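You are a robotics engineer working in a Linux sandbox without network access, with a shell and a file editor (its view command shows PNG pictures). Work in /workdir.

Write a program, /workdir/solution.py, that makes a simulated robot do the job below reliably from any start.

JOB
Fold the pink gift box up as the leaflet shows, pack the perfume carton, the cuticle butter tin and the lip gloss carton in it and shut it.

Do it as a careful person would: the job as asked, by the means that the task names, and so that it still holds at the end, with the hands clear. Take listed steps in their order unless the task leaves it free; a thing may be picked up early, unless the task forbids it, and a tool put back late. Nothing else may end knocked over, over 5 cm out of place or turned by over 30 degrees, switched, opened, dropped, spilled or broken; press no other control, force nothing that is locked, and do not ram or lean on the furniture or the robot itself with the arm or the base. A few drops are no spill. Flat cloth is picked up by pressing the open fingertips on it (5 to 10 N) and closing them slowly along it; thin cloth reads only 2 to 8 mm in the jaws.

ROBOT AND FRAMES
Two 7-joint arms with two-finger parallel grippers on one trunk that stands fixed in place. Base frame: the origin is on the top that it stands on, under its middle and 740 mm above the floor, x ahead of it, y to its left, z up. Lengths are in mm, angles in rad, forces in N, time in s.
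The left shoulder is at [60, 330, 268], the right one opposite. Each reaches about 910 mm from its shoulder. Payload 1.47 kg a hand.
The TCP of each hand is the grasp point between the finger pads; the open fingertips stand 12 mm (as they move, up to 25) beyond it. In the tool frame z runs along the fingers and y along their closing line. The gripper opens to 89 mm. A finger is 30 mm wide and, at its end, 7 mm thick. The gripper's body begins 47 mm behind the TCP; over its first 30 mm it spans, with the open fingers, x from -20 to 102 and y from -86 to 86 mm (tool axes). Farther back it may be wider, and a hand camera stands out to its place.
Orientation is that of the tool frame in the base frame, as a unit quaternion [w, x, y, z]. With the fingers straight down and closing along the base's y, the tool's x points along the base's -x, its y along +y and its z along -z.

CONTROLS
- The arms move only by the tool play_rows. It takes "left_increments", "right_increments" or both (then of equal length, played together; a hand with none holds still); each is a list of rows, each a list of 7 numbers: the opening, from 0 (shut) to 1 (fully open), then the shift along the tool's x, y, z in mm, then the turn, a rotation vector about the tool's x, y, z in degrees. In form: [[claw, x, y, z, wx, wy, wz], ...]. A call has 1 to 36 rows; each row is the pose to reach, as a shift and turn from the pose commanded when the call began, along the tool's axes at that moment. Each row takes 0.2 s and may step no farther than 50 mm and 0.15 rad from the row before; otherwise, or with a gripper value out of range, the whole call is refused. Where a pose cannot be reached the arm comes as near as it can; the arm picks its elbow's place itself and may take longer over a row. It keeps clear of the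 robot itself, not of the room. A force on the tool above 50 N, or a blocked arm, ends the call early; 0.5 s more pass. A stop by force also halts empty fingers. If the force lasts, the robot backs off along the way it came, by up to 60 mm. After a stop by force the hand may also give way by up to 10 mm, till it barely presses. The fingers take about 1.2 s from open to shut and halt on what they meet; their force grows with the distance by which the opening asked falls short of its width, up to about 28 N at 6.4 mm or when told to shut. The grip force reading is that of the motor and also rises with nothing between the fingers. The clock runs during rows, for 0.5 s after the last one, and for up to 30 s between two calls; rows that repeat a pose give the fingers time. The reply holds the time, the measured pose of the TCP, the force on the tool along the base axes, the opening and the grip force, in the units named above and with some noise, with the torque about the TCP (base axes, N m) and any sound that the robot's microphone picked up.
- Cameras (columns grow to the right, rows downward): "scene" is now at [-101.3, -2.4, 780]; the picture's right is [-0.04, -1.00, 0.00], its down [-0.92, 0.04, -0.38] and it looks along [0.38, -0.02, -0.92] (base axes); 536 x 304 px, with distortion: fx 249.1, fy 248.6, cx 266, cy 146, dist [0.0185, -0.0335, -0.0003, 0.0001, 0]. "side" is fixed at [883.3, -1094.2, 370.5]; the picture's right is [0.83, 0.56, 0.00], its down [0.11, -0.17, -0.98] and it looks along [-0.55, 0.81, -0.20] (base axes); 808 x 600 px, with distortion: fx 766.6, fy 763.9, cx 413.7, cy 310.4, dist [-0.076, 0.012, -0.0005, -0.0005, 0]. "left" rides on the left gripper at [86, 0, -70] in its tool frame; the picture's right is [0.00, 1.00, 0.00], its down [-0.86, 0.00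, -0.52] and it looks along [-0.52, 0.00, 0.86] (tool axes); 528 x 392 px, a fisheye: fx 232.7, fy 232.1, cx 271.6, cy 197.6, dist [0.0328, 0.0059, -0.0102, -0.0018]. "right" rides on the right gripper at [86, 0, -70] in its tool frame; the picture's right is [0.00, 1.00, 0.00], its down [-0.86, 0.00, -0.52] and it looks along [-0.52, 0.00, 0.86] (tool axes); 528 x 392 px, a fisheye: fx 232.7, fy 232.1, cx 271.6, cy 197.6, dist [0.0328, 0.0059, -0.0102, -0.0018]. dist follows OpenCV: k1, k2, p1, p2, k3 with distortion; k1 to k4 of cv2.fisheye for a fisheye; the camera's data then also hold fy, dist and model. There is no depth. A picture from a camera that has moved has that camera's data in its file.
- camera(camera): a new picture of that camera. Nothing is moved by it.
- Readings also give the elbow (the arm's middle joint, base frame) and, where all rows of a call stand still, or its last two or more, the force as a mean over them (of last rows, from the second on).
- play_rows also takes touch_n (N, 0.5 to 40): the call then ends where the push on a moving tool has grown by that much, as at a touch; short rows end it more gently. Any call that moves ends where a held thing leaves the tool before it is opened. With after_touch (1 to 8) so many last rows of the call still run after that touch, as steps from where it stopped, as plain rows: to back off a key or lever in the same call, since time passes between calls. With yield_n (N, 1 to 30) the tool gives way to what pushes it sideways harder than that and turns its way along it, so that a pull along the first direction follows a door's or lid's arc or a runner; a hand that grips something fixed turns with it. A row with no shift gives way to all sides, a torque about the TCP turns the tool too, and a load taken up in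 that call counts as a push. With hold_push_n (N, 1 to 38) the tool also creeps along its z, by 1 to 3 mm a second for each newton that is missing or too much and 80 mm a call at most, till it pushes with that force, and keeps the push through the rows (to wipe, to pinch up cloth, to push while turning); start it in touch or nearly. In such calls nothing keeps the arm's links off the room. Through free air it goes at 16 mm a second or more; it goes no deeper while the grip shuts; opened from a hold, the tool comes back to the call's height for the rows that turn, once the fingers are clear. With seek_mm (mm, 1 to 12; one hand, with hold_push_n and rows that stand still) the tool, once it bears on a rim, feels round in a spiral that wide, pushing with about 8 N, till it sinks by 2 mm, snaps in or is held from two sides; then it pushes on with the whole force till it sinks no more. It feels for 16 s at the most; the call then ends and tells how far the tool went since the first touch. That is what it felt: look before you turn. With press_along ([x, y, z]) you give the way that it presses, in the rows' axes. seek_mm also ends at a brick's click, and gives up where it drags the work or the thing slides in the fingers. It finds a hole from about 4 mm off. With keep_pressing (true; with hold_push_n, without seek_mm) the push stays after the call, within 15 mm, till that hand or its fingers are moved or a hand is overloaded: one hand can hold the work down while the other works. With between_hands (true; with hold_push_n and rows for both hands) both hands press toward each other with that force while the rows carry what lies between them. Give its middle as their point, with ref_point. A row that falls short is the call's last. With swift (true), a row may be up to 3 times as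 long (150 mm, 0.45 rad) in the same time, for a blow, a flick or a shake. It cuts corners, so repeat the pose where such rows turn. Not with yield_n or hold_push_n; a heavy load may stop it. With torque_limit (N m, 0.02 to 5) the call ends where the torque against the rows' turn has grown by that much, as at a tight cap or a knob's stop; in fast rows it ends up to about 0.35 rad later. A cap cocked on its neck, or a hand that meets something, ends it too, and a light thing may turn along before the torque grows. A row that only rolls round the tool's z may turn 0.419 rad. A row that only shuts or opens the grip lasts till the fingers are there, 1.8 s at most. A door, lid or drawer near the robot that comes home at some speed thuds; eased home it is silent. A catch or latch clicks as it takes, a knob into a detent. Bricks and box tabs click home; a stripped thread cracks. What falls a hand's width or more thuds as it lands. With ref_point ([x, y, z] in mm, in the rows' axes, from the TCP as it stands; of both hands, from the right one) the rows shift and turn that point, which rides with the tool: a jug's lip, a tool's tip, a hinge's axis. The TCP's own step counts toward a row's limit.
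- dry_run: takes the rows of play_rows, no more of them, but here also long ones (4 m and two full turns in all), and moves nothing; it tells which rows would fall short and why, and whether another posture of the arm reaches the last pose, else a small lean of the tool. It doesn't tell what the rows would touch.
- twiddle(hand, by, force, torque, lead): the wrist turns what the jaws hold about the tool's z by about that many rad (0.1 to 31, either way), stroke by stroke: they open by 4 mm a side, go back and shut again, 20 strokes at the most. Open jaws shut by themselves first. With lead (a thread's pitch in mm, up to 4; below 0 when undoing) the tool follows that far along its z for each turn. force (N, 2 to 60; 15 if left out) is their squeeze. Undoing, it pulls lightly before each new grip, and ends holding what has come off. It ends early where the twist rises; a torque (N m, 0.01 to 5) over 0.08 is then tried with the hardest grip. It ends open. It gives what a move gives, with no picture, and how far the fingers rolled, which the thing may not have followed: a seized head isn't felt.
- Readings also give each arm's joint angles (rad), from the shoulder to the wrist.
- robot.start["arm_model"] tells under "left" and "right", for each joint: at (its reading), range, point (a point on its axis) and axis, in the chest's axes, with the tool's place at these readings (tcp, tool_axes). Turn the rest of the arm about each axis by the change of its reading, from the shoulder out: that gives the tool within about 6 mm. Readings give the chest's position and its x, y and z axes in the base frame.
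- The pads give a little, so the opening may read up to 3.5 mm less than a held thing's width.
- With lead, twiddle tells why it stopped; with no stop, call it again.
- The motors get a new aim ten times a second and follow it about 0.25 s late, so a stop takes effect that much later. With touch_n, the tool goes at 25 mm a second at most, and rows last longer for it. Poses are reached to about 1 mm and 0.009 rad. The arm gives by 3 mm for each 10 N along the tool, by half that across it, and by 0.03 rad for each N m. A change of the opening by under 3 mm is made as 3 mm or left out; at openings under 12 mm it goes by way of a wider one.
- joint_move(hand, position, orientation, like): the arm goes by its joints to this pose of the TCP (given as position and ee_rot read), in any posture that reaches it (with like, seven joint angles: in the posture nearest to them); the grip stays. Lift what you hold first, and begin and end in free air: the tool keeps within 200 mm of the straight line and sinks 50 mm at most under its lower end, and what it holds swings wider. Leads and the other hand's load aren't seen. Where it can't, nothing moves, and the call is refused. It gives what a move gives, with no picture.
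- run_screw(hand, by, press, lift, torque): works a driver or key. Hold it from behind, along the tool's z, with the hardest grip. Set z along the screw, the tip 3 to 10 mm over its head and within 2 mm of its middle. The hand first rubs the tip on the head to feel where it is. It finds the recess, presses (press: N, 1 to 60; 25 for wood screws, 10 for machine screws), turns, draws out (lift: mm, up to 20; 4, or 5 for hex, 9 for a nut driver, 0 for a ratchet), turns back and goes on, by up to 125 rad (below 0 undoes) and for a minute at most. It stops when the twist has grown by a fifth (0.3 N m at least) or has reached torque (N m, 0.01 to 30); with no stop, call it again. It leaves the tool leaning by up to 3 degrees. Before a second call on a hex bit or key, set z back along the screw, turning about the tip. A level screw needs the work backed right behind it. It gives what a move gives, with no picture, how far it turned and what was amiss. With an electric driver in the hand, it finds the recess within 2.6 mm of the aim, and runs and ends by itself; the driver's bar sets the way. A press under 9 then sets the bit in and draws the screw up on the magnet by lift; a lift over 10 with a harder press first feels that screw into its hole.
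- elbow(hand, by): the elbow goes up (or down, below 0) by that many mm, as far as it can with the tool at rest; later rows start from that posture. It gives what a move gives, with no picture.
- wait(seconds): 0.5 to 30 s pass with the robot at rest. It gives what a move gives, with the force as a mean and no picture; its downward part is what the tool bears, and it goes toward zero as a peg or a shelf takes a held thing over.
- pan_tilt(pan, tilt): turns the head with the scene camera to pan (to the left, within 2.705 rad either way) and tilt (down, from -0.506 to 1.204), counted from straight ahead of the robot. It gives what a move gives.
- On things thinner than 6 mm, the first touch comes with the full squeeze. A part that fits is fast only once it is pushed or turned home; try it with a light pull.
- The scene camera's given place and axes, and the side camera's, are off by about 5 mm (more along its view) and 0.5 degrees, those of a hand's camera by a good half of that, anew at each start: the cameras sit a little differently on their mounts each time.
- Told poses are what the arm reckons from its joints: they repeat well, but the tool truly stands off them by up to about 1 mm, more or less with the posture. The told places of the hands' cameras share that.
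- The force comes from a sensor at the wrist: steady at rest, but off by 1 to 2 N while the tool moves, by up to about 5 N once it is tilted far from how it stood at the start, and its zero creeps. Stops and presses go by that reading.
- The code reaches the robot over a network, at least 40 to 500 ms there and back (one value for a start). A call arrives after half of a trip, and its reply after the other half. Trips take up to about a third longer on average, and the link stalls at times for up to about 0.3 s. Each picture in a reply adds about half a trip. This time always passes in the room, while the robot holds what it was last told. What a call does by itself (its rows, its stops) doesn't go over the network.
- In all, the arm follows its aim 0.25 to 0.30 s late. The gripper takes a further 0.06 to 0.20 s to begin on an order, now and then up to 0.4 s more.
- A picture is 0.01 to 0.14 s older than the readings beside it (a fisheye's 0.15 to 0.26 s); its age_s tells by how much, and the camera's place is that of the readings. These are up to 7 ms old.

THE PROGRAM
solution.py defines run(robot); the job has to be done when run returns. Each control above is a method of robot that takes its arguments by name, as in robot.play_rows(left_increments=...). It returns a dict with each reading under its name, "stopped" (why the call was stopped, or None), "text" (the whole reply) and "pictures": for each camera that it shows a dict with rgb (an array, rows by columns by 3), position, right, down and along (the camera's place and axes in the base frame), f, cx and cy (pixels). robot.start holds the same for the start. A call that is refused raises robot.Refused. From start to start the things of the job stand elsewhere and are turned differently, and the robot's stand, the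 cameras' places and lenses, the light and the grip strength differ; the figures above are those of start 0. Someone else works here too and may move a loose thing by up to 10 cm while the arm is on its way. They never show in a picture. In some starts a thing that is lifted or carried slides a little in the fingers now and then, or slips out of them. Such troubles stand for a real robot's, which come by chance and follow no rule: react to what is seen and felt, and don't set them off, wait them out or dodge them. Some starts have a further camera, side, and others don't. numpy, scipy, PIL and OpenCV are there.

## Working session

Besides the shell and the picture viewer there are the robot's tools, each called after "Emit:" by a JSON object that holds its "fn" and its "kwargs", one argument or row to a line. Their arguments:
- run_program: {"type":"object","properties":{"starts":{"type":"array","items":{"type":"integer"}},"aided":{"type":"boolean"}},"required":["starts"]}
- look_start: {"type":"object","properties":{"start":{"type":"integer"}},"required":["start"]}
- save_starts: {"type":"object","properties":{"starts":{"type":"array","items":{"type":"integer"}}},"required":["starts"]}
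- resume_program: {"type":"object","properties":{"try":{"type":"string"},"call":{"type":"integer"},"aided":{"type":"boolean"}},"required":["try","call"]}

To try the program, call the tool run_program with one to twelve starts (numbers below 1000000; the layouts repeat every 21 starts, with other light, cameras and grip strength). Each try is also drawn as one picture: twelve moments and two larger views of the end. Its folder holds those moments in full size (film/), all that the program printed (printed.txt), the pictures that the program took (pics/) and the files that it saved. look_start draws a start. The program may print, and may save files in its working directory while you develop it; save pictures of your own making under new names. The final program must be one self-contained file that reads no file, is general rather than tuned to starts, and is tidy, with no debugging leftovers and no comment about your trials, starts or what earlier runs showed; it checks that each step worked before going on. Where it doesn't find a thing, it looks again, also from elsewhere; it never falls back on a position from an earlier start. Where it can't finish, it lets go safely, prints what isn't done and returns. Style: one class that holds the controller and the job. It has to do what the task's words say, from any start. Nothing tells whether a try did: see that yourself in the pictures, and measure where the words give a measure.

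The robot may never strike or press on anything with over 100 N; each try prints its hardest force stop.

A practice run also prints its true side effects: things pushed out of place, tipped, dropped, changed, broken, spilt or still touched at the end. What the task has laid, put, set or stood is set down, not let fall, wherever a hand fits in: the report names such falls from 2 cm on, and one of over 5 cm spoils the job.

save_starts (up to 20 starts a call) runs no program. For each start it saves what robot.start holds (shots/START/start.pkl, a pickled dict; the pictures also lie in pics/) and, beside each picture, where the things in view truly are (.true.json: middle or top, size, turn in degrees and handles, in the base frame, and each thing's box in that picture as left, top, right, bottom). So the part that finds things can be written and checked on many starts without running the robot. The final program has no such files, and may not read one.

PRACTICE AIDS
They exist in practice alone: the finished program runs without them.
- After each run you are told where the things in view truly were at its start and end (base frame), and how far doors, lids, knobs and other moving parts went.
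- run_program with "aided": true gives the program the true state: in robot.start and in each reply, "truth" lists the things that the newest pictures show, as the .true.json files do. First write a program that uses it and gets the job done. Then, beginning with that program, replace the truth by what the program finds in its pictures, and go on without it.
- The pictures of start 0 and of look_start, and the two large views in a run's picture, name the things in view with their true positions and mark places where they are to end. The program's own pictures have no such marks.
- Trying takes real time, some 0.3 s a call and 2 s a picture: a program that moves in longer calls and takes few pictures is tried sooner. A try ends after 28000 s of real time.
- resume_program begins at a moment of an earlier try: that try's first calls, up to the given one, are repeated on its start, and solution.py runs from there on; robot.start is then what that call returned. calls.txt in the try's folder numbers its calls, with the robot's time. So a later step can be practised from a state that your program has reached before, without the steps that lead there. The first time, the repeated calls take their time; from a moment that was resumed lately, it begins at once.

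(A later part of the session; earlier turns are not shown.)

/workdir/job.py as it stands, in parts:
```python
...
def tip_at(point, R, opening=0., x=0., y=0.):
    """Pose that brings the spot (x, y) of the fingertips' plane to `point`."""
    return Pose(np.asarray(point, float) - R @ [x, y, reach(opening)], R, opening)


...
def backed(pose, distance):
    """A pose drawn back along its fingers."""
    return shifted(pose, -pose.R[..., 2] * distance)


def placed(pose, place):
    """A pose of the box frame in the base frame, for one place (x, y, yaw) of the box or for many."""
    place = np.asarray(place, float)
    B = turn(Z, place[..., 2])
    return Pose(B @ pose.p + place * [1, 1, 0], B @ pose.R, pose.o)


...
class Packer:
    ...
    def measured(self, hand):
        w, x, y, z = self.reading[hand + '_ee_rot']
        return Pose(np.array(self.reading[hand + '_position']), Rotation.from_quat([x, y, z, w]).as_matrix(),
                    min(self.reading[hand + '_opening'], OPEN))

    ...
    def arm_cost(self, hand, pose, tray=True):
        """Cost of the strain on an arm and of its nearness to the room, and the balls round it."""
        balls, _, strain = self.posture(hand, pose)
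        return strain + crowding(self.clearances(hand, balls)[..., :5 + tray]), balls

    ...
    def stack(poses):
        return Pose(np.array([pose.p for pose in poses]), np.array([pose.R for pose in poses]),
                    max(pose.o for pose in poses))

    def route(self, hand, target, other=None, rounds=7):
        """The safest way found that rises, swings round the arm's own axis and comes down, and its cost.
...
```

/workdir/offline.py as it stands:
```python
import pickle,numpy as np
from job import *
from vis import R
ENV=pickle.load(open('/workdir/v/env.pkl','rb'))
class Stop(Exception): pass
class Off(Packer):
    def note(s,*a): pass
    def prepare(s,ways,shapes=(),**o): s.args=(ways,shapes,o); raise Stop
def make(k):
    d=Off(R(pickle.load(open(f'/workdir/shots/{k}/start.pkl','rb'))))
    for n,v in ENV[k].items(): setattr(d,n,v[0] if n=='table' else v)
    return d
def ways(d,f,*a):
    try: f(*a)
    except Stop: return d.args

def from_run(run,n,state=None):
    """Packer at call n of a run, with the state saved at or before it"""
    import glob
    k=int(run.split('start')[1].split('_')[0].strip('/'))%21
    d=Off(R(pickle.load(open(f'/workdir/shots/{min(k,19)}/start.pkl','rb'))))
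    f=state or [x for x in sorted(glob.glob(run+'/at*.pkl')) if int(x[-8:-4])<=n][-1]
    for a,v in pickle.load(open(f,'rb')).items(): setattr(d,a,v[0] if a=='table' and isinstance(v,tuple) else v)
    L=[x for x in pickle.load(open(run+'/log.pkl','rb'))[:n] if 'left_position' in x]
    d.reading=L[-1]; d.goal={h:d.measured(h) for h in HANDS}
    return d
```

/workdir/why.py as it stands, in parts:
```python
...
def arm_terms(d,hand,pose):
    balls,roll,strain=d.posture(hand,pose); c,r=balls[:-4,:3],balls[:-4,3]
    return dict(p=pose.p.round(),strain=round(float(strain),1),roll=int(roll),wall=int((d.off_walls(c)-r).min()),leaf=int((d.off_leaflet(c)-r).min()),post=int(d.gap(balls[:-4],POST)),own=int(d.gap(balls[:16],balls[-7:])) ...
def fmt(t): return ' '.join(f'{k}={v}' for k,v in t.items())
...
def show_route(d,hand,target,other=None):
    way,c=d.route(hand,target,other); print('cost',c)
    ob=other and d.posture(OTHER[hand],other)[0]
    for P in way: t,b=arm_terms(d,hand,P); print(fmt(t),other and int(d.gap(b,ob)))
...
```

```bash
cd /workdir && awk -F'[# ]' '$2>=700' runs/083_start69/full.txt | cut -c1-250; cat src/d_see.py
```

```text
#704 [2516/153] square left [ 1.   0.2  0.   2.1 -0.2  0.8 -0.4] [0.96, 0.208, 0.059, 2.152, -0.012, 0.78, -0.469] | lid=-18 tuck=86 | l[ 1. -0.  0.] r[ 1. -1.  0.] [256. -41.  94.]
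#705 [2517/153]  confirm left 0.75 80 err u-1.9 v+0.2 y+0.9 lid=-18-4 tuck=86+4 t+=94-3 fe-=90-5 be-=90-5
#713 [2551/154] square left [ 1.1 -0.8  0.   2.4  0.4  1.5 -0.4] [0.979, -0.714, 0.237, 2.449, 0.161, 1.396, -0.175] |  | l[-0.  1. -0.] r[0. 1. 0.] [ 259. -101.  -30.]
#717 [2560/154]  view right 0.70 0.70 153 err u-0.9 v-2.9 y+0.0 lid=-18-3 tuck=85+4 t+=94-3 fe-=90-5 be-=90-5
#717 [2560/154] look 1 0.70 [ 259. -101.  -30.] err u-0.9 v-2.9 y+0.0 lid=-18-3 tuck=85+4 t+=94-3 fe-=90-5 be-=90-5
#717 [2560/154] 0.3 right [ 256.7 -103.1  330. ] None
#721 [2575/154]  confirm left 0.78 81 err u-1.0 v-2.5 y-0.5 lid=-18-3 tuck=85+4 t+=94-3 fe-=90-4 be-=90-4
#728 [2619/154] wing | w+=155 | l[-2.  1.  1.] r[ 1. -1.  1.] [ 257. -103.  -30.]
#737 [2657/155]  view left 0.74 0.74 138 err u-0.2 v+2.0 y-0.3 tuck=85+4 fe-=90-5 be-=90-5
#739 [2662/156]  view left 0.77 0.82 280 err u+0.4 v+1.9 y+0.1 fe-=90-5 be-=90-5
#739 [2662/156] look 2 0.77 [ 257. -104.  -30.] err u+0.4 v+1.9 y+0.1 lid=-18+1 tuck=85-2 w+=90+0 fe-=90-5 be-=90-5
#739 [2662/156] STEP fold a wing of the lid
#739 [2662/156] 107.4 right [ 258.3 -102.5  330.1] None
#739 [2664/158] carry 0.7 [ 240. -120.  195.]
#742 [2672/159]*  confirm left 0.00 22 err u+0.4 v+2.2 y+0.0 fe-=90-5 be-=90-5
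#742 [2672/159]* PRINT Trying again to fold a wing of the lid: the box is not where it was
#744 [2675/159]  view left 0.62 0.62 107 err u-0.5 v+2.5 y-0.8 lid=-18+3 fe-=90-5 be-=90-5
#745 [2677/160]  view right 0.67 0.88 197 err u+0.0 v+3.5 y+0.2 fe-=90-5 be-=90-5
#745 [2677/160]* look 2 0.67 [ 257. -104.  -30.] err u+0.0 v+3.5 y+0.2 fe-=90-5 be-=90-5
#745 [2677/160] STEP fold a wing of the lid
#745 [2677/160] 109.8 right [ 258.8 -101.   330.2] None
#745 [2679/162] carry 0.7 [ 240. -120.  195.]
#747 [2685/162]*  confirm left 0.04 22 err u+0.0 v+5.2 y-0.2 fe-=90-5 be-=90-5
#747 [2685/162]* PRINT Trying again to fold a wing of the lid: the box is not where it was
#749 [2688/163]  view left 0.59 0.59 103 err u-0.5 v+2.3 y-0.5 lid=-18+3 fe-=90-5 be-=90-5
#750 [2690/163]  view right 0.69 0.88 197 err u+0.0 v+3.3 y+0.4 fe-=90-5 be-=90-5
#750 [2690/163] look 2 0.69 [ 257. -104.  -30.] err u+0.0 v+3.3 y+0.4 fe-=90-5 be-=90-5
#750 [2690/163] STEP fold a wing of the lid
#750 [2690/163] 110.3 right [ 258.7 -101.1  330.4] None
#750 [2693/165] carry 0.7 [ 240. -120.  195.]
#752 [2698/166]*  confirm left 0.08 22 err u+0.0 v+5.7 y-0.2 fe-=90-5 be-=90-5
#752 [2698/166]* PRINT Trying again to fold a wing of the lid: the box is not where it was
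#754 [2701/166]  view left 0.65 0.65 98 err u-0.3 v+2.1 y-0.7 lid=-18+3 fe-=90-5 be-=90-5
#755 [2704/167]  view right 0.69 0.87 191 err u+0.0 v+3.2 y+0.4 fe-=90-5 be-=90-5
#759 [2714/168]  view left 0.71 0.68 309 err u-0.2 v+2.5 y+0.4 fe-=90-5 be-=90-5
#759 [2714/168] look 3 0.71 [ 257. -104.  -30.] err u-0.2 v+2.5 y+0.4 fe-=90-5 be-=90-5
#759 [2714/168] STEP fold a wing of the lid
#759 [2714/168] 113.0 right [ 258.1 -101.7  330.4] None
#759 [2716/170] carry 0.7 [ 240. -120.  195.]
#762 [2722/170]*  confirm left 0.00 22 err u-0.2 v+2.7 y+0.3 fe-=90-5 be-=90-5
#762 [2722/170]* PRINT Trying again to fold a wing of the lid: the box is not where it was
#764 [2726/171]  view left 0.64 0.64 102 err u-0.4 v+2.0 y-0.8 lid=-18+3 fe-=90-5 be-=90-5
#765 [2728/171]  view right 0.76 0.86 283 err u-0.9 v+2.4 y-0.5 fe-=90-5 be-=90-5
#765 [2728/171] look 2 0.76 [ 257. -104.  -30.] err u-0.9 v+2.4 y-0.5 fe-=90-5 be-=90-5
#765 [2728/171] STEP fold a wing of the lid
#765 [2728/171] 125.1 right [ 257.4 -101.4  329.5] None
#765 [2730/173] carry 0.7 [ 240. -120.  195.]
#768 [2736/174]*  confirm left 0.08 22 err u-0.8 v+5.2 y-1.2 fe-=90-5 be-=90-5
#768 [2736/174]* PRINT Trying again to fold a wing of the lid: the box is not where it was
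#770 [2739/174]  view left 0.64 0.64 100 err u-0.4 v+2.5 y-0.6 lid=-18+3 fe-=90-5 be-=90-5
#771 [2741/175]  view right 0.77 0.88 278 err u-1.0 v+2.9 y-0.5 fe-=90-5 be-=90-5
#771 [2741/175]* look 2 0.77 [ 257. -104.  -30.] err u-1.0 v+2.9 y-0.5 fe-=90-5 be-=90-5
#771 [2741/175]* PRINT Stopped: could not fold a wing of the lid. Not done: shut the box.
    # ---- Seeing

    def mounted(self, view, mounts):
        """A view with its camera shifted and turned on its mount."""
        axes = np.column_stack([view[key] for key in ('right', 'down', 'along')])
        shift, swing = mounts.reshape(-1, 2, 3)[CAMERAS.index(view['name'])]
        return {**view, 'position': view['told'] + axes @ shift,
                'axes': axes @ Rotation.from_rotvec(np.radians(swing)).as_matrix()}

    @staticmethod
    def blinds(camera, arms):
        """Of the balls round the post and both arms, those that may hide things from a camera."""
        return np.vstack([POST[:None if camera in HANDS else 10], *(arms[hand][16 * (hand == camera):] for hand in HANDS)])

    def view(self, camera, picture=None):
        picture = picture or self.call('camera', camera=camera)['pictures'][camera]
        balls = self.blinds(camera, {hand: self.arm(hand) for hand in HANDS})
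        return self.mounted({**picture, 'name': camera, 'told': np.array(picture['position']),
                             'maps': colours(picture['rgb']), 'balls': balls}, self.mounts)

    @staticmethod
    def slopes(shape, frames, state):
        """How a shape's rims move with each number of its state."""
        here = rim(shape, frames(state))
        return np.array([(rim(shape, frames(state + .1 * step)) - here) * 10 for step in np.eye(len(state))])

    def unhidden(self, view, points):
        """Which points a camera has in sight, and not behind a part of the box."""
        return in_sight(view, points) & ~covers(BLANK, box_frames(self.box_state()), view['position'], points - view['position'], .98)

    def sight_lines(self, view, shape, frames, slopes):
        """The points of an outline that a camera has in sight, the way across it at each, how far they move that
        way with the shape's state and the cameras' mounts, and the size of a pixel there."""
        on, points, across = contour(shape, frames, view['position'])
        seen = self.unhidden(view, points) if shape is not BLANK and self.locked else in_sight(view, points)
        points, across, rays = points[seen], across[seen], points[seen] - view['position']
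        mounts = np.zeros((len(points), len(CAMERAS), 6))
        mounts[:, CAMERAS.index(view['name'])] = -np.c_[across @ view['axes'], np.radians(cross(rays, across)) @ view['axes']]
        rates = np.c_[dot(slopes[:, on][:, seen], across).T, mounts.reshape(len(points), 6 * len(CAMERAS))]
        return points, across, rates, np.linalg.norm(rays, axis=1) / view['f']

    def fit(self, views, shape, frames, colour, state, doubt, expected=None):
        """Adjust the state of a shape until its outline lies on the edges of a colour in the pictures.

        `expected` and `doubt` are the mean and the spread of what was known before.
        """
        count = len(state)
        expected = np.r_[state if expected is None else expected, self.mounts]
        state = np.r_[state, self.mounts]
        known = np.linalg.inv(block_diag(np.diag(np.square(doubt)), self.mount_doubt))
        for span in (16, 12, 8, 6, 4, 4, 4):
            now, slopes = frames(state[:count]), self.slopes(shape, frames, state[:count])
            rows = []
            for view in (self.mounted(view, state[count:]) for view in views):
                points, across, rates, pixel = self.sight_lines(view, shape, now, slopes)
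                offsets, clear = find_edges(view, colour, points, across, span) if len(points) else (pixel, pixel)
                rows.append(np.c_[rates, offsets * pixel, clear, np.hypot(pixel * max(span / 3, EDGE_NOISE), MODEL_NOISE)])
            latest, rows = len(rows[-1]), np.vstack(rows)
            rates, (offsets, clear, noise), step = rows[:, :-3], rows[:, -3:].T, np.zeros(len(state))
            for scale in (3, 2, 1.3, 1, 1):
                weights = clear / (1 + ((offsets - rates @ step) / scale / noise) ** 2) ** 2 / noise ** 2
                covariance = np.linalg.inv(known + rates.T * weights @ rates)
                step = covariance @ (rates.T @ (weights * offsets) + known @ (expected - state))
            state = state + step
        found = (clear > .5) & (abs(offsets - rates @ step) < noise)
        return Fit(state[:count], state[count:], covariance, found.sum() / (len(found) + 4),
                   found[len(found) - latest:].sum() / (latest + 4), len(found))

    def viewpoints(self, hand, centre):
        """Poses of a hand, beginning with the one that it has, from which its camera may see a spot on the table."""
        poses = [self.goal[hand]]
        for bearing, (out, height, lean), roll in itertools.product(
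                range(0, 360, 30), ((50, 200, 0), (70, 320, 0), (170, 270, 10), (260, 230, 25), (150, 430, 0), (280, 400, 15)),
                (-70, 0, 70)):
            away = np.array([cos(bearing), sin(bearing), 0])
            R = aim((cos(bearing + roll), sin(bearing + roll)), away * lean)
            poses.append(Pose(centre * [1, 1, 0] + away * out + Z * height - R @ self.lenses[hand]['position'], R, poses[0].o))
        return poses

    def best_view(self, shape, frames, state, covariance, wanted, taken):
        """Go where a hand's camera best brings the doubt about a shape down to what is wanted, and take a picture."""
        now, slopes, known = frames(state), self.slopes(shape, frames, state), np.linalg.inv(covariance)
        options = []
        for hand in set(HANDS) - self.busy:
            poses, lens = self.viewpoints(hand, rim(shape, now).mean(0)), self.lenses[hand]
            stack = self.stack(poses)
            costs, balls = self.arm_cost(hand, stack)
            costs += shortfall(self.gap(balls[:, :-4], self.card(10)), 45, 15)
            costs += .3 + np.linalg.norm(stack.p - stack.p[0], axis=1) / 800 + (1 - stack.R[:, :, 0] @ stack.R[0, :, 0]) / 8
            costs[0], other = 0, {OTHER[hand]: self.arm(OTHER[hand])}
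            for k in np.argsort(costs)[:90]:
                eye = poses[k].p + poses[k].R @ lens['position']
                if costs[k] > 3 or any(view['name'] == hand and np.linalg.norm(view['told'] - eye) < 70 for view in taken):
                    continue
                view = {**lens, 'position': eye, 'axes': poses[k].R @ lens['axes'],
                        'balls': self.blinds(hand, {hand: balls[k], **other})}
                *_, rates, pixel = self.sight_lines(view, shape, now, slopes)
                after = np.linalg.inv(known + rates.T * (.5 / np.hypot(pixel * EDGE_NOISE, MODEL_NOISE) ** 2) @ rates)
                excess = np.log(np.maximum(np.sqrt(np.diag(after)) / wanted, .8) / .8).sum()
                options.append((excess + .5 * costs[k], k, hand, poses[k]))
        for _, k, hand, pose in sorted(options, key=lambda option: option[:3])[:4]:
            with contextlib.suppress(Blocked):
                if k:
                    self.travel(hand, pose)
                return self.view(hand)
        return self.view('scene')

    def scan_creases(self, views, state, expected, doubt):
        """Try all angles for the creases in much doubt, and keep those at which the box covers the most pink."""
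        sights, centre = [], rim(BLANK, box_frames(state)).mean(0)
        for view in views:
            ahead = unit(centre - view['position'])
            right = unit(cross(ahead, view['axes'][:, 1]))
            points = centre + grid(*[np.sinh(np.linspace(-1.5, 1.5, 70)) * 170] * 2) @ [right, cross(ahead, right), Z]
            points = points[in_sight(view, points)]
            if len(points):
                score = (2 * ramp(view['maps']['pink'], .25, .55) - 1) * view['maps']['lit']
                sights.append((view['position'], points - view['position'], sample(score, project(view, points[None]))[0]))

        def merit(trial):
            frames = box_frames(trial)
            return (sum(score[covers(BLANK, frames, eye, rays)].sum() for eye, rays, score in sights)
                    - 6 * np.log1p(((trial - expected) / doubt) ** 2).sum())
        loose = [k for k in range(3, len(state)) if doubt[k] >= 8]
        for k in loose * min(len(loose), 2):
            angles = np.r_[state[k], expected[k], np.arange(-32, 113, 8)]
            state = max((np.where(np.arange(len(state)) == k, angle, state) for angle in angles), key=merit)
        return state

    def box_state(self):
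        return np.r_[self.place, [self.folds[name] for name in CREASES]]

    def expect(self, changes):
        """Note the angle to which each of some creases is being brought, and by how much it may miss that."""
        for name, (angle, doubt) in changes.items():
            self.folds[name] = self.folds[name] if angle is None else angle
            self.doubts[name] = max(doubt, self.doubts.get(name, 0))

    def play_in(self, crease):
        """By how much a crease may move while it is left alone."""
        firm = self.locked and crease in ('front', 'back') or crease[1] in self.locked and crease[0] != 'wing'
        return .2 if firm or abs(self.folds[crease]) < 3 else 1.5

    def look(self, within=.7, calibrate=False):
        """Find the box's place and the creases that are in doubt, from as many viewpoints as that takes.

        While the blank is flat, its pictures also tell how the cameras sit on their mounts.
        """
        expected = state = self.box_state()
        doubt = np.r_[30, 30, 15, [self.doubts.get(name, self.play_in(name)) for name in CREASES]]
        wanted = np.r_[within, within, within / 2, np.where(doubt[3:] > 4, 1.5, np.inf),
                       np.tile([.7, .7, .7, .15, .15, .15], 2) if calibrate else [np.inf] * 12, [np.inf] * 6]
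        covariance, views = block_diag(np.diag(doubt ** 2), self.mount_doubt), []

        def attempt(pictures, anew):
            place = self.search_box(pictures, state, 150, state[2] + np.arange(-48, 49, 6))[0] if anew else state[:3]
            mean = np.r_[place, expected[3:]]
            start = self.scan_creases(pictures, np.r_[place, state[3:]], mean, doubt)
            return pictures, self.fit(pictures, BLANK, box_frames, 'pink', start, doubt, mean)
        for _ in range(8):
            views.append(self.best_view(BLANK, box_frames, state, covariance, wanted, views))
            fits = [attempt(views, False)]
            if fits[0][1].latest < .6:  # The box may have been moved, even since the picture before.
                fits += [attempt(views[first:], True) for first in {0, len(views) - 1}]
            kept, fit = max(fits, key=lambda option: option[1].latest + .15 * (len(option[0]) == len(views)))
            self.note('view', views[-1]['name'], fit)
            if fit.share > .45:
                gain = np.log(np.maximum(np.diag(covariance) / wanted ** 2, 1)
                              / np.maximum(np.diag(fit.covariance) / wanted ** 2, 1)).sum()
                views, state, covariance = kept, fit.state, fit.covariance
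                self.place = state[:3]
                settled = (np.diag(covariance) < wanted ** 2).all() and len(views) > (doubt[3:].max() >= 8)
                if fit.latest > .5 and (settled or gain < .5 and len(views) > 2):
                    break
        if fit.share <= .45:
            raise Failed('the box cannot be made out')
        self.note('looked', views, expected, doubt, fit)
        self.folds.update(zip(CREASES, state[3:]))
        self.doubts = {}
        if abs(state[3:]).max() < 1:
            self.mounts, self.mount_doubt = fit.mounts, covariance[len(state):, len(state):]

    def find_table(self, views):
        """The table's top is an oblong with wood just inside its edges and none just outside. The blank lies in front."""
        shape = solid([rectangle(*TABLE)], 1, 25)
        marks = [(shape.points * [1, 1, 0] - way * 28 * shape.outs, lambda maps, way=way: way * (2 * maps['table'] - 1), 1)
                 for way in (1, -1)]
        found, score = search(views, marks, self.place, 560, np.arange(0, 180, 1.5), 16)
        self.table = self.fit(views, shape, lying(-1), 'table', found, (20, 20, 2)).state
        self.table[2] += 180 * (self.local(self.place * [1, 1, 0], self.table)[1] > 0)
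        return score

    def find_leaflet(self, views):
        """The leaflet is a leaning board with pink drawings on white that faces the table's front."""
        width, depth, height = LEAFLET
        slope, length = np.degrees(np.arctan2(height, depth)), np.hypot(depth, height)

        def drawings(maps):
            ink = ramp(maps['pink'], .3, .7)
            return np.minimum(blur(ink, 5), blur((1 - ink) * (1 - maps['wood']) * maps['lit'], 5)) * 4 - maps['wood']
        board = grid(np.linspace(-.47, .47, 12) * width, np.linspace(.04, .8, 8) * length) @ turn(X, slope).T
        around = np.vstack([grid(np.linspace(-.5, .5, 12) * width, [-12]),
                            grid([-width / 2 - 15, width / 2 + 15], np.linspace(0, 200, 6)) @ turn(X, slope).T])
        marks = [(board, drawings, 1), (around, lambda maps: maps['wood'], .4)]
        found, score = search(views, marks, self.table, TABLE[0] / 2, self.table[2] + np.arange(-30, 31, 3), 10)
        shape = solid([np.array(rectangle(width, length)) + [0, length / 2]], 1, 12)
        self.leaflet = self.fit(views, shape, lying(0, slope), 'grey', found, (12, 12, 3)).state
        return score

    def find_tray(self, views):
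        """The tray is a grey oblong on the wood, with teal and purple on it."""
        def colourful(maps):
            return blur(ramp(np.maximum(maps['cuticle butter tin'], maps['lip gloss carton']), .4, .8), 2)
        length, width = TRAY
        face = grid(np.linspace(-.45, .45, 8) * length, np.linspace(-.43, .43, 4) * width, 8)
        around = solid([rectangle(length + 28, width + 28)], 0, 25).points
        marks = [(face, lambda maps: -maps['wood'] - ramp(maps['pink'], .4, .7) * ramp(maps['lip gloss carton'], .4, .2), 2),
                 (around, lambda maps: maps['wood'], 1), (grid(np.linspace(-.42, .42, 15) * length, [0], 20), colourful, 1)]
        found, score = search(views, marks, self.table, TABLE[0] / 2 + 60, np.arange(0, 180, 6), 8)
        shape = solid([rectangle(length, width, 16)], 10, 10)
        self.tray = self.fit(views, shape, lying(), 'grey', found, (10, 10, 5)).state
        return score

    def find_room(self, views):
        """Find the table, the leaflet and the tray. Returns how well each was seen."""
        return self.find_table(views), self.find_leaflet(views), self.find_tray(views)

    def search_box(self, views, centre, distance, yaws):
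        def pink(maps):
            return ramp(maps['pink'], .25, .55) - maps['wood']
        frames = box_frames(np.r_[0, 0, 0, [self.folds[name] for name in CREASES]])
        within = rim(BLANK._replace(points=BLANK.points - 8 * BLANK.outs), frames)[::2]
        around = rim(BLANK._replace(points=BLANK.points + 10 * BLANK.outs), frames)
        around = around[(around[:, 2] < 9) & ~covers(BLANK, frames, Z * 1e4, around - Z * 1e4)][::2]
        marks = [(within, pink, 1), (around, lambda maps: -pink(maps), len(around) / len(within))]
        return search(views, marks[:1 + (len(around) > 0)], centre, distance, yaws, 8)

    def sight(self, name, view, centre, distance, share=.5):
        """Look within a distance of `centre` for a present's colour, framed by the edges of its top.

        Its place is noted if it is there and if that share of its outline is in sight.
        """
        present = PRESENTS[name]
        shape, frames = present_shape(present)
        top, oblong = rim(shape, frames(np.zeros(3))), present.length > present.width
        face, ring = np.vstack([top - 4 * shape.outs, top * [.5, .3, 1]]), top + 7 * shape.outs
        rows, columns = np.indices(view['rgb'].shape[:2])
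        tint = view['maps'][name] * framed(view, columns, rows)
        marks = [(face[::2], lambda maps: tint, 1), (ring[::2], lambda maps: -tint, .8),
                 (top[::2], lambda maps: cv2.dilate(maps['edge'], np.ones((5, 5))), 1)]
        place, _ = search([view], marks, centre, distance, np.arange(0, 180, 6 if oblong else 180), 3)

        def shown(points):
            """Those of the present's points that are in sight, and not just past the edge of something in front of them."""
            world = spread(points, place)
            return points[self.unhidden(view, world) & self.unhidden(view, world + 12 * unit((view['position'] - world) * [1, 1, 0]))]
        for span in (20, 20, 5):
            outline = self.local(spread(top, place), self.place)
            if (abs(outline.mean(0)) < INSIDE).all():  # It cannot reach through the walls of the box.
                place = place - turn(Z, self.place[2]) @ (np.maximum(outline.max(0) - INSIDE, 0) + np.minimum(outline.min(0) + INSIDE, 0))
            rays = spread(ring, place) - view['position']  # The present's own flanks may show its colour too.
            beside = ring[~np.any([covers(shape, lying(z)(place), view['position'], rays) for z in range(1, 18, 4)], 0)]
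            marks = [(shown(top), lambda maps: maps['edge'], 1), (shown(face), lambda maps: tint, .5),
                     (beside[in_sight(view, spread(beside, place))], lambda maps: -tint, .7)]
            if len(marks[0][0]) < share * len(top) or not all(len(points) for points, *_ in marks):
                self.note('sight', name, place, 0, *np.zeros((3, 1)), view)
                return False
            place, merit = search([view], marks, place, span, place[2] + np.arange(-9, 10, 1.5) * oblong, 1)
        edges, within, without = (sample(score(view['maps']), project(view, spread(points, place)[None])) for points, score, _ in marks)
        self.note('sight', name, place, merit, edges[0], within[0], -without[0], view)
        there = np.mean(edges > .45) > .85 and within.mean() > .25 - 3 * without.mean()
        if there:
            self.presents[name] = place
        return there

    def locate(self, name):
        """Look for a present where it should be, then on the tray, in the box and between the two, then all round."""
        shape, frames = present_shape(PRESENTS[name])
        covariance = block_diag(np.diag([400., 400, 100]), self.mount_doubt)
        wanted, taken = np.r_[.6, .6, [np.inf] * 19], []
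        last, between = self.hints.get(name, self.tray), (self.tray + self.place) / 2
        around = [between + shift for shift in grid((-220, 220), (-220, 220))]
        for place in (last, last, self.tray, self.place, between, *around):
            taken.append(self.best_view(shape, frames, place, covariance, wanted, taken))
            for other in PRESENTS:
                self.sight(other, taken[-1], place, 220, .6 if other == name else .9)
            if name in self.presents:
                return
        raise Failed(f'the {name} cannot be found')

    def survey(self):
        """Find the table, the leaflet, the tray and the blank. If one is not seen, the arms move and look again."""
        views = [self.view(camera, self.reading['pictures'][camera]) for camera in CAMERAS]
        for attempt in range(4):
            for pan in np.radians([-140, -70, 0, 70, 140]):
                self.call('pan_tilt', pan=pan, tilt=1.2)
                views.append(self.view('scene'))
            self.place, score = self.search_box(views, (100, 0), 560, np.arange(0, 360, 6))
            scores = [score, *self.find_room(views)]
            self.note('survey', scores, views)
            if np.all(np.greater(scores, (.55, .4, .25, .45))):
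                break
            for hand in HANDS:
                self.stand_aside(hand, *[self.arm(OTHER[hand])] * 2, shun=self.goal[hand].p)
                views.append(self.view(hand))
        else:
            raise Failed('the blank, the leaflet or the tray of presents cannot be found')
        self.place = self.fit(views, BLANK, box_frames, 'pink', self.box_state(), [20, 20, 8] + [.1] * len(CREASES)).state[:3]
        self.call('pan_tilt', pan=float(np.radians(heading(self.place - [-160, 0, 0]))), tilt=1.1)
        self.look(calibrate=True)
        self.find_room([self.mounted(view, self.mounts) for view in views])
```

```bash
cd /workdir && ls runs/083_start69/pics | tail -22 | head -10; grep -h " confirm " runs/083_start*/full.txt | awk '{print $5,$6}' | sort -k1,1n | head -20; echo; grep -h " confirm " runs/083_start*/full.txt | awk '{print $6}' | sort -n | awk '{a[NR]=$1} END{print a[1],a[int(NR*.05)],a[int(NR*.1)],a[int(NR*.25)],a[int(NR*.5)],NR}'; awk -F'[# ]' '$2>=718 && $2<=746' runs/083_start82/full.txt | cut -c1-220
```

```text
812_right.json
812_right.png
814_left.json
814_left.png
816_left.json
816_left.png
817_right.json
817_right.png
821_left.json
821_left.png
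0.00 0
0.00 0
0.00 0
0.00 0
0.00 0
0.00 0
0.00 1
0.00 20
0.00 22
0.00 22
0.04 22
0.08 22
0.08 22
0.25 20
0.38 20
0.38 20
0.40 21
0.46 22
0.46 22
0.50 22

0 14 21 39 59 295
#718 [2455/151]  sight perf right 1.34 1.00 1 [-0.6  0.9 -1. ] [-255.5  123.2   13. ] (123, 0)
#718 [2455/151]  sight cuti right 1.22 1.00 1 [ 0.4  0.9 -0. ] [-187.9  166.5   13. ] (123, 0)
#718 [2455/152]  sight lip  right 1.29 1.00 1 [ 0.4  1.9 -1. ] [-314.2   85.1   13. ] (123, 0)
#718 [2455/152] STEP pack the perfume carton
#718 [2455/152] 0.8 right [ 242.8 -318.5   88.1] (21, -1, {'left': np.float64(89.09188687349648), 'right': np.float64(0.4107198765176949)})
#720 [2462/152]*   ! the right upper arm leant on something, up to 4 N
#720 [2462/152] square right [-1.8 -0.5  0.   2.7 -0.   1.   1. ] [-1.581, -0.407, -0.162, 2.728, 0.243, 1.058, 0.752] | tuck=31 lid=-16 | l[ 0. -2.  0.] r[-0. -1. -1.] [ 241. -325.   89.]
#722 [2464/152]  sight perf right 1.32 1.00 1 [-1.6 -0.1 -1. ] [-246.2  126.7   13. ] (122, 0)
#726 [2479/152] grip 36.0 [ 0.  0. -2.] | t-=93 | l[ 0. -2.  0.] r[-0. -1. -1.] [ 241. -323.   89.]
#729 [2492/152] square right [ 0.  -0.5  0.   2.8  0.3  1.2 -0.2] [-0.072, -0.497, 0.073, 2.82, 0.185, 1.19, -0.101] | lid=-14 back=90 tuck=27 | l[ 0. -1.  0.] r[ 1.  0. -2.] [ 241. -326.   90.]
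#731 [2493/152]  confirm right 0.85 120 err u-0.7 v+0.5 y-0.2 lid=-14-7 i+=89-3 fe-=90-6 be-=90-5
#731 [2493/152]* PRINT Trying again to pack the perfume carton: the box is not where it was
#734 [2504/152] square right [-1.7 -0.4  0.   2.8  0.1  0.9  0.9] [-1.576, -0.347, -0.103, 2.8, 0.321, 0.932, 0.723] |  | l[-0. -2.  0.] r[-0. -1. -1.] [ 241. -327.   90.]
#737 [2510/152] down [-259.7  133.3   34. ] 36.0 |  | l[ 0. -2.  0.] r[ 0. -1. -0.] [ 241. -325.   89.]
#744 [2520/153]  view left 0.57 0.57 156 err u+0.7 v+2.5 y-2.5 lid=-14-5 i+=89-3 fe-=90-6 be-=90-5
#744 [2520/153] look 1 0.57 [ 241. -326.   90.] err u+0.7 v+2.5 y-2.5 lid=-14-5 i+=89-3 fe-=90-6 be-=90-5
#745 [2521/153]  sight perf right 1.32 1.00 1 [-1.6 -0.1  0. ] [-242.  131.   13.] (120, 0)
#745 [2521/153]  sight cuti right 1.25 1.00 1 [-1.6 -0.1 -0. ] [-174.  172.   13.] (121, 0)
#745 [2522/153]  sight lip  right 1.24 1.00 1 [-2.6 -0.1  0.5] [-303.   95.   13.] (121, 0)
#745 [2522/153] STEP pack the perfume carton
#745 [2522/153] 3.7 right [ 238.5 -325.3   87.5] (21, -1, {'left': np.float64(89.48548831541613), 'right': np.float64(0.41894829785447374)})
#745 [2524/155] carry 0.7 [ 240. -220.  135.]
```

```bash
cd /workdir && export OMP_NUM_THREADS=1 && cat > t9.py <<'E'
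from why import *
np.set_printoptions(precision=1,suppress=True,linewidth=200)
d=from_run('runs/083_start74',77,'runs/083_start74/at0080.pkl')
print(d.table,d.leaflet,d.tray,d.place)
for h in HANDS: print(h,fmt(arm_terms(d,h,d.goal[h])[0]),np.round(d.reading[h+'_joint angles'],2))
print(d.gap(d.arm('left'),d.arm('right')))
hand='left'
spots = [Pose(SHOULDER[hand] * [1, 1, 0] + [out * cos(bearing), out * sin(bearing), z], aim((cos(bearing), sin(bearing))), 88.)
                 for bearing in range(-105, 106, 15) for out in (280, 350, 420, 490, 560) for z in (220, 290, 360, 430)]
c,b=d.arm_cost(hand,d.stack(spots))
for k in np.argsort(c)[:14]: print(spots[k].p.round(),c[k].round(1),d.route(hand,spots[k],d.measured('right'),5)[1].round(1),d.route(hand,spots[k],None,5)[1].round(1))
E
python t9.py
```

```text
[ 337.4 -164.2  270.5] [ 390.1 -150.3  269.3] [ 167.7 -502.1    5. ] [151.3 149.4 144.2]
left p=[219.  44.  66.] strain=0.0 roll=-26 wall=27 leaf=120 post=52 own=207 col=212 tray=376 cost=0.5 [ 0.7 -0.2  0.4  2.8  0.1  0.5 -0.6]
right p=[262. 193. 202.] strain=0.0 roll=-33 wall=157 leaf=191 post=187 own=323 col=81 tray=243 cost=0.0 [1.1 0.7 0.1 1.2 0.2 1.7 0.6]
45.974571228027344
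[406. -16. 360.] 0.0 142.2 0.9
[305. -94. 220.] 0.0 0.0 0.0
[305. -94. 360.] 0.0 4.1 0.3
[305. -94. 290.] 0.0 3.6 0.1
[ 340. -155.  220.] 0.0 0.8 0.1
[ 340. -155.  290.] 0.0 46.1 0.1
[ 340. -155.  360.] 0.0 35.3 0.2
[406. -16. 430.] 0.0 149.5 0.9
[305. -94. 430.] 0.0 8.2 0.4
[169. -76. 430.] 0.0 5.3 0.1
[456. -66. 360.] 0.0 70.4 0.3
[406. -16. 290.] 0.0 45.3 0.5
[169. -76. 220.] 0.0 0.9 0.1
[545.  50. 360.] 0.0 86.3 0.6
```

```bash
cd /workdir && export OMP_NUM_THREADS=1 && cat > t9.py <<'E'
from why import *
np.set_printoptions(precision=1,suppress=True,linewidth=200)
run='runs/083_start67'
for n in (364,365,366,367,368,369):
    d=from_run(run,n)
    print(n)
    for h in HANDS: print('  ',h,fmt(arm_terms(d,h,d.goal[h])[0]),np.round(d.reading[h+'_joint angles'],2).tolist(),d.reading[h+'_elbow'])
print(d.table,d.leaflet,d.tray,d.place)
E
python t9.py; sed -n 362,370p runs/083_start67/calls.txt; grep -h "route " runs/083_start*/full.txt | awk '{print $4,$5}' | sort -k2,2n | tail -30 | tr '\n' ';'; grep -c "leant" runs/083_start*/full.txt
```

```text
364
   left p=[485.  85. 430.] strain=0.0 roll=0 wall=40 leaf=149 post=189 own=299 col=380 tray=632 cost=0.1 [0.73, 0.12, -0.22, 1.31, 0.02, 1.71, -0.01] [132.2, 282.1, 553.1]
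   right p=[279.  63. 177.] strain=0.0 roll=-72 wall=249 leaf=81 post=185 own=316 col=136 tray=307 cost=0.0 [1.07, 0.33, -0.01, 1.74, 0.0, 1.5, 1.26] [130.2, -204.0, 528.0]
365
   left p=[485.  85. 430.] strain=0.0 roll=0 wall=40 leaf=149 post=189 own=299 col=380 tray=632 cost=0.1 [0.73, 0.12, -0.22, 1.31, 0.02, 1.71, -0.01] [132.2, 282.1, 553.1]
   right p=[279.  63. 177.] strain=0.0 roll=-72 wall=249 leaf=81 post=185 own=316 col=136 tray=307 cost=0.0 [1.07, 0.33, -0.01, 1.74, 0.0, 1.5, 1.26] [130.2, -204.0, 528.0]
366
   left p=[485.  85. 430.] strain=0.0 roll=0 wall=40 leaf=149 post=189 own=299 col=380 tray=632 cost=0.1 [0.72, 0.12, -0.22, 1.31, 0.02, 1.71, -0.01] [132.2, 282.1, 553.1]
   right p=[ 258. -132.  221.] strain=0.0 roll=0 wall=193 leaf=180 post=198 own=159 col=343 tray=315 cost=0.0 [1.09, -0.7, -0.26, 2.64, -0.18, 1.18, 0.17] [1.9, -469.9, 524.2]
367
   left p=[485.  85. 430.] strain=0.0 roll=0 wall=40 leaf=149 post=189 own=299 col=380 tray=632 cost=0.1 [0.73, 0.12, -0.22, 1.31, 0.02, 1.71, -0.01] [132.2, 282.1, 553.1]
   right p=[ 258. -132.  220.] strain=0.0 roll=0 wall=195 leaf=178 post=198 own=160 col=341 tray=315 cost=0.0 [1.09, -0.69, -0.26, 2.64, -0.18, 1.19, 0.17] [3.2, -467.0, 526.2]
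368
   left p=[503. 174. 324.] strain=0.0 roll=1 wall=18 leaf=67 post=186 own=298 col=457 tray=653 cost=0.7 [-0.64, 0.27, 1.11, 1.57, -0.17, 1.64, 0.2] [169.1, 351.9, 543.8]
   right p=[ 258. -132.  220.] strain=0.0 roll=0 wall=195 leaf=178 post=198 own=160 col=341 tray=315 cost=0.0 [1.09, -0.69, -0.26, 2.64, -0.18, 1.19, 0.17] [3.2, -467.0, 526.2]
369
   left p=[504. 175. 324.] strain=0.0 roll=1 wall=18 leaf=67 post=186 own=298 col=457 tray=653 cost=0.7 [-0.64, 0.27, 1.11, 1.57, -0.17, 1.64, 0.2] [168.1, 351.9, 543.9]
   right p=[ 258. -132.  295.] strain=0.0 roll=0 wall=190 leaf=216 post=198 own=186 col=341 tray=315 cost=0.0 [1.08, -0.71, -0.21, 2.44, -0.14, 1.4, 0.16] [-2.2, -468.9, 523.8]
[ 339.  -162.2  270.5] [ 398.6 -156.6  277.6] [ 215.5 -550.3   22.4] [ 299.7 -155.    90.6]
362 1157.3 s play_rows
363 1158.7 s play_rows
364 1159.1 s camera
365 1163.4 s camera
366 1176.5 s play_rows
367 1177.9 s play_rows
368 1183.2 s play_rows
369 1184.8 s play_rows
370 1186.0 s camera
left 2.7;left 2.9;left 6.3;left 49.2;runs/083_start64/full.txt:0
runs/083_start66/full.txt:0
runs/083_start67/full.txt:6
runs/083_start69/full.txt:0
runs/083_start74/full.txt:0
runs/083_start75/full.txt:0
runs/083_start77/full.txt:0
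runs/083_start78/full.txt:0
runs/083_start80/full.txt:0
runs/083_start82/full.txt:1
runs/083_start83/full.txt:0
```

```bash
cd /workdir && export OMP_NUM_THREADS=1 && cat > t9.py <<'E'
from why import *
import time
np.set_printoptions(precision=1,suppress=True,linewidth=200)
run='runs/083_start67'
d=from_run(run,367)
hold=tip_at((155, 0, CARD), aim(X, (25, 0)), OPEN)
T=placed(backed(hold,75),d.place)
print(fmt(arm_terms(d,'left',T)[0]))
for r in (0,7,14,25,50):
    t=time.time(); w,c=d.route('left',T,d.measured('right'),r); print(r,c,time.time()-t)
show_route(d,'left',T,d.measured('right'))
E
python t9.py; awk -F'[# ]' '$2>=672 && $2<=695' runs/083_start75/full.txt | grep -v " view " | cut -c1-220;  awk -F'[# ]' '$2>=285 && $2<=295' runs/083_start75/full.txt | cut -c1-220;  awk -F'[# ]' '$2>=855' runs/083_start75/full.txt | cut -c1-220
```

```text
p=[298.  37.  82.] strain=0.0 roll=108 wall=11 leaf=43 post=133 own=201 col=316 tray=465 cost=1.7
0 134.82802642551752 0.038268089294433594
7 6.336331871052045 0.2792835235595703
14 0.9107259085344426 0.4961264133453369
25 0.6479616399513735 0.4980783462524414
50 0.8900817394048814 0.9383683204650879
cost 6.336331871052045
p=[491.  98. 391.] strain=0.0 roll=18 wall=28 leaf=106 post=188 own=318 col=380 tray=620 cost=0.4 170
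p=[497. 111. 352.] strain=0.0 roll=36 wall=11 leaf=63 post=188 own=339 col=382 tray=616 cost=1.9 183
p=[503. 159. 330.] strain=0.0 roll=10 wall=20 leaf=57 post=187 own=306 col=437 tray=642 cost=0.7 204
p=[505. 207. 308.] strain=0.0 roll=-13 wall=14 leaf=93 post=187 own=280 col=497 tray=678 cost=0.8 236
p=[472. 155. 247.] strain=0.0 roll=12 wall=19 leaf=34 post=186 own=307 col=452 tray=598 cost=1.0 177
p=[433. 109. 186.] strain=0.0 roll=37 wall=23 leaf=8 post=187 own=319 col=411 tray=532 cost=3.4 146
p=[390.  71. 125.] strain=0.0 roll=61 wall=30 leaf=4 post=189 own=281 col=366 tray=482 cost=4.2 105
p=[343.  40.  64.] strain=0.0 roll=82 wall=50 leaf=5 post=193 own=259 col=324 tray=450 cost=3.6 92
p=[341.  15.  82.] strain=0.2 roll=98 wall=51 leaf=19 post=165 own=217 col=301 tray=439 cost=1.2 91
p=[337. -11. 100.] strain=4.5 roll=89 wall=85 leaf=39 post=131 own=172 col=263 tray=413 cost=4.8 80
p=[317.  13.  91.] strain=0.8 roll=109 wall=41 leaf=40 post=135 own=183 col=297 tray=439 cost=1.2 89
p=[298.  37.  82.] strain=0.0 roll=108 wall=11 leaf=43 post=133 own=201 col=316 tray=465 cost=1.7 104
#672 [2569/167]  sight perf left 1.14 1.00 1 [ 2.1 -0.1  0. ] [-56.    6.7  12. ] (91, 0)
#672 [2569/167]  sight cuti left 1.21 1.00 1 [ 1.1 -1.1  0. ] [ 4.3 22.  12. ] (-62, 0)
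#672 [2570/167]  sight lip  left 1.22 1.00 1 [ 3.1 -2.1 -1. ] [53.7  3.  12. ] (86, 0)
#672 [2570/167] STEP fold the tuck flap
#672 [2570/167] 29.7 right [261.1 -17.1 392.1] None
#672 [2576/174] carry 0.4 [ 280. -100.  345.]
#676 [2586/174]  confirm left 0.54 20 err u+0.6 v+3.1 y+0.1 fe-=90-4 be-=90-4
#684 [2607/174] square left [ 1.2 -0.2  0.   2.1  0.1  1.2  0.3] [1.178, -0.155, 0.068, 2.145, 0.012, 1.15, 0.37] |  | l[-0. -1. -0.] r[ 1. -0. -1.] [278. -99. -15.]
#686 [2609/175] look 1 0.85 [278. -99. -15.] err u-0.7 v+1.0 y-0.2 fe-=90-4 be-=90-4
#686 [2610/175] 0.2 right [277.6 -97.9 344.8] None
#690 [2631/175]* route left 49.2
#690 [2631/175]* PRINT Trying again to fold the tuck flap: there is no free way for the left hand
#693 [2639/176] look 1 0.75 [278. -99. -15.] err u+0.9 v-0.6 y+0.2 lid=-18+3 fe-=90-4 be-=90-4
#693 [2639/176] STEP fold the tuck flap
#693 [2639/176] 3.2 right [278.7 -99.8 345.2] None
#693 [2646/182] carry 0.3 [ 260. -160.  255.]
#695 [2660/183] square right [ 0.2 -0.7  0.   2.  -0.2  1.8  0.3] [0.255, -0.602, -0.152, 1.986, -0.084, 1.747, 0.11] |  | l[-0. -1. -0.] r[ 1. -1. -1.] [278. -99. -15.]
#285 [1230/81]  view right 0.75 0.75 187 err u-1.2 v+0.7 y+0.2 tuck=26+3 fe+=83+3 be+=81+3
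#288 [1241/81] square right [ 1.   0.5  0.   1.5 -0.4  1.3 -1. ] [0.846, 0.428, 0.072, 1.503, -0.199, 1.288, -1.119] |  | l[-0.  1. -0.] r[ 0.  0. -1.] [ 479.   61. -180.]
#289 [1243/82]  view right 0.83 0.87 301 err u-1.3 v+0.1 y+0.2 tuck=26+3 fe+=83+3
#290 [1247/85]  view left 0.85 0.89 421 err u-1.2 v+0.1 y+0.3 tuck=26+3 fe+=83+3 w-=0+3
#290 [1247/85] look 3 0.85 [ 479.   61. -180.] err u-1.2 v+0.1 y+0.3 back=73-0 tuck=26+3 fe+=83+3 be+=81+2 w+=1+1 w-=0+3
#290 [1247/85] STEP turn a front ear in
#290 [1247/85] 502.6 left [480.2  60.9 540.3] None
#290 [1250/88] carry 0.3 [380.  60. 540.]
#290 [1251/88]* PRINT Trying again to turn a front ear in: the left arm cannot make room
#292 [1258/89]  view right 0.85 0.85 136 err u-1.2 v-0.4 y+0.2 tuck=26+3 fe+=83+3 w-=0+3
#292 [1258/89] look 1 0.85 [ 479.   61. -180.] err u-1.2 v-0.4 y+0.2 tuck=26+3 fe+=83+3 w-=0+3
#292 [1258/89] STEP turn a front ear in
#292 [1258/89] 509.3 left [480.2  61.4 540.2] None
#292 [1261/92] carry 0.5 [380.  60. 540.]
#856 [3129/205]  view right 0.95 0.95 151 err u-2.8 v+1.6 y+0.2 lid=90-7 fe-=90-4 be-=90-4 w-=89-3
#857 [3132/206]  view left 0.92 0.87 296 err u-2.8 v+1.0 y+0.3 lid=90-7 fe-=90-4 be-=90-4 w-=89-3
#860 [3142/208]  view right 0.92 0.92 448 err u-2.3 v-0.2 y+0.2 lid=90-6 fe-=90-4 be-=90-4 w-=89-3
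#860 [3142/208] look 3 0.92 [ 419.   41. -180.] err u-2.3 v-0.2 y+0.2 lid=90-6 tuck=90-2 w+=89+1 fe-=90-4 be-=90-4 w-=89-3
#860 [3142/208] STEP press the lid home
#860 [3142/208] 0.0 right [421.3  41.2 540.2] None
#863 [3155/209] square right [ 0.9  0.4  0.   1.9 -0.2  1.  -2.2] [0.775, 0.335, 0.08, 1.855, -0.037, 0.951, -2.272] |  | l[ 0.  1. -0.] r[-2.  1. -2.] [ 419.   41. -180.]
#865 [3158/209]  confirm right 0.86 52 err u-2.7 v-0.6 y-0.1 back=91-3 lid=90-6 fe-=90-4 be-=90-4 w-=89-3
#867 [3167/209] pressed 61.22486757270876 | lid=91 tuck=88 | l[0. 1. 0.] r[ 2.  5. 13.] [ 420.   41. -180.]
#871 [3180/210]  view right 0.83 0.83 153 err u-1.6 v+2.5 y+0.4 lid=91-6 fe-=90-4 be-=90-4 w-=89-3
#872 [3183/211]  view left 0.89 0.89 314 err u-1.9 v+1.2 y+0.0 lid=91-4 fe-=90-4 be-=90-4 w-=89-3
#872 [3183/211] look 2 0.89 [ 419.   41. -180.] err u-1.9 v+1.2 y+0.0 lid=91-4 fe-=90-4 be-=90-4 w-=89-3
#872 [3183/211] STEP press the lid home
#872 [3183/211] 0.0 right [420.9  39.8 540. ] None
#875 [3188/211]  confirm right 0.89 52 err u-2.5 v-0.0 y-0.1 back=91-3 lid=91-4 fe-=90-4 be-=90-4 w-=89-3
#877 [3197/211] pressed 60.92486757270876 |  | l[ 0.  1. -0.] r[ 2.  4. 13.] [ 419.   41. -180.]
#880 [3204/212]  view right 0.79 0.79 170 err u-1.7 v+1.3 y+0.4 lid=91-5 fe-=90-4 be-=90-4 w-=89-3
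#881 [3206/212]  view left 0.88 0.90 314 err u-2.0 v+0.2 y+0.1 lid=91-4 tuck=89-3 fe-=90-4 be-=90-4 w-=89-3
#881 [3206/212] look 2 0.88 [ 419.   40. -180.] err u-2.0 v+0.2 y+0.1 lid=91-4 tuck=89-3 fe-=90-4 be-=90-4 w-=89-3
#881 [3206/212] STEP press the lid home
#881 [3206/212] 0.0 right [421.   39.8 540.1] None
#884 [3211/213]  confirm right 0.86 53 err u-2.4 v-0.9 y-0.1 back=91-3 lid=91-4 tuck=89-3 fe-=90-4 be-=90-4 w-=89-3
#886 [3215/213] pressed 61.02486757270876 |  | l[ 0.  1. -0.] r[ 1.  3. 11.] [ 419.   40. -180.]
#889 [3220/213]  view right 0.81 0.81 172 err u-1.5 v+1.5 y+0.4 lid=91-5 tuck=88-3 fe-=90-4 be-=90-4 w-=89-3
#890 [3222/214]  view left 0.89 0.91 314 err u-1.8 v+0.4 y+0.1 lid=91-4 tuck=88-3 fe-=90-4 be-=90-4 w-=89-3
#890 [3222/214] look 2 0.89 [ 419.   40. -180.] err u-1.8 v+0.4 y+0.1 lid=91-4 tuck=88-3 fe-=90-4 be-=90-4 w-=89-3
#890 [3222/214]* PRINT The box is folded, packed and shut.
```

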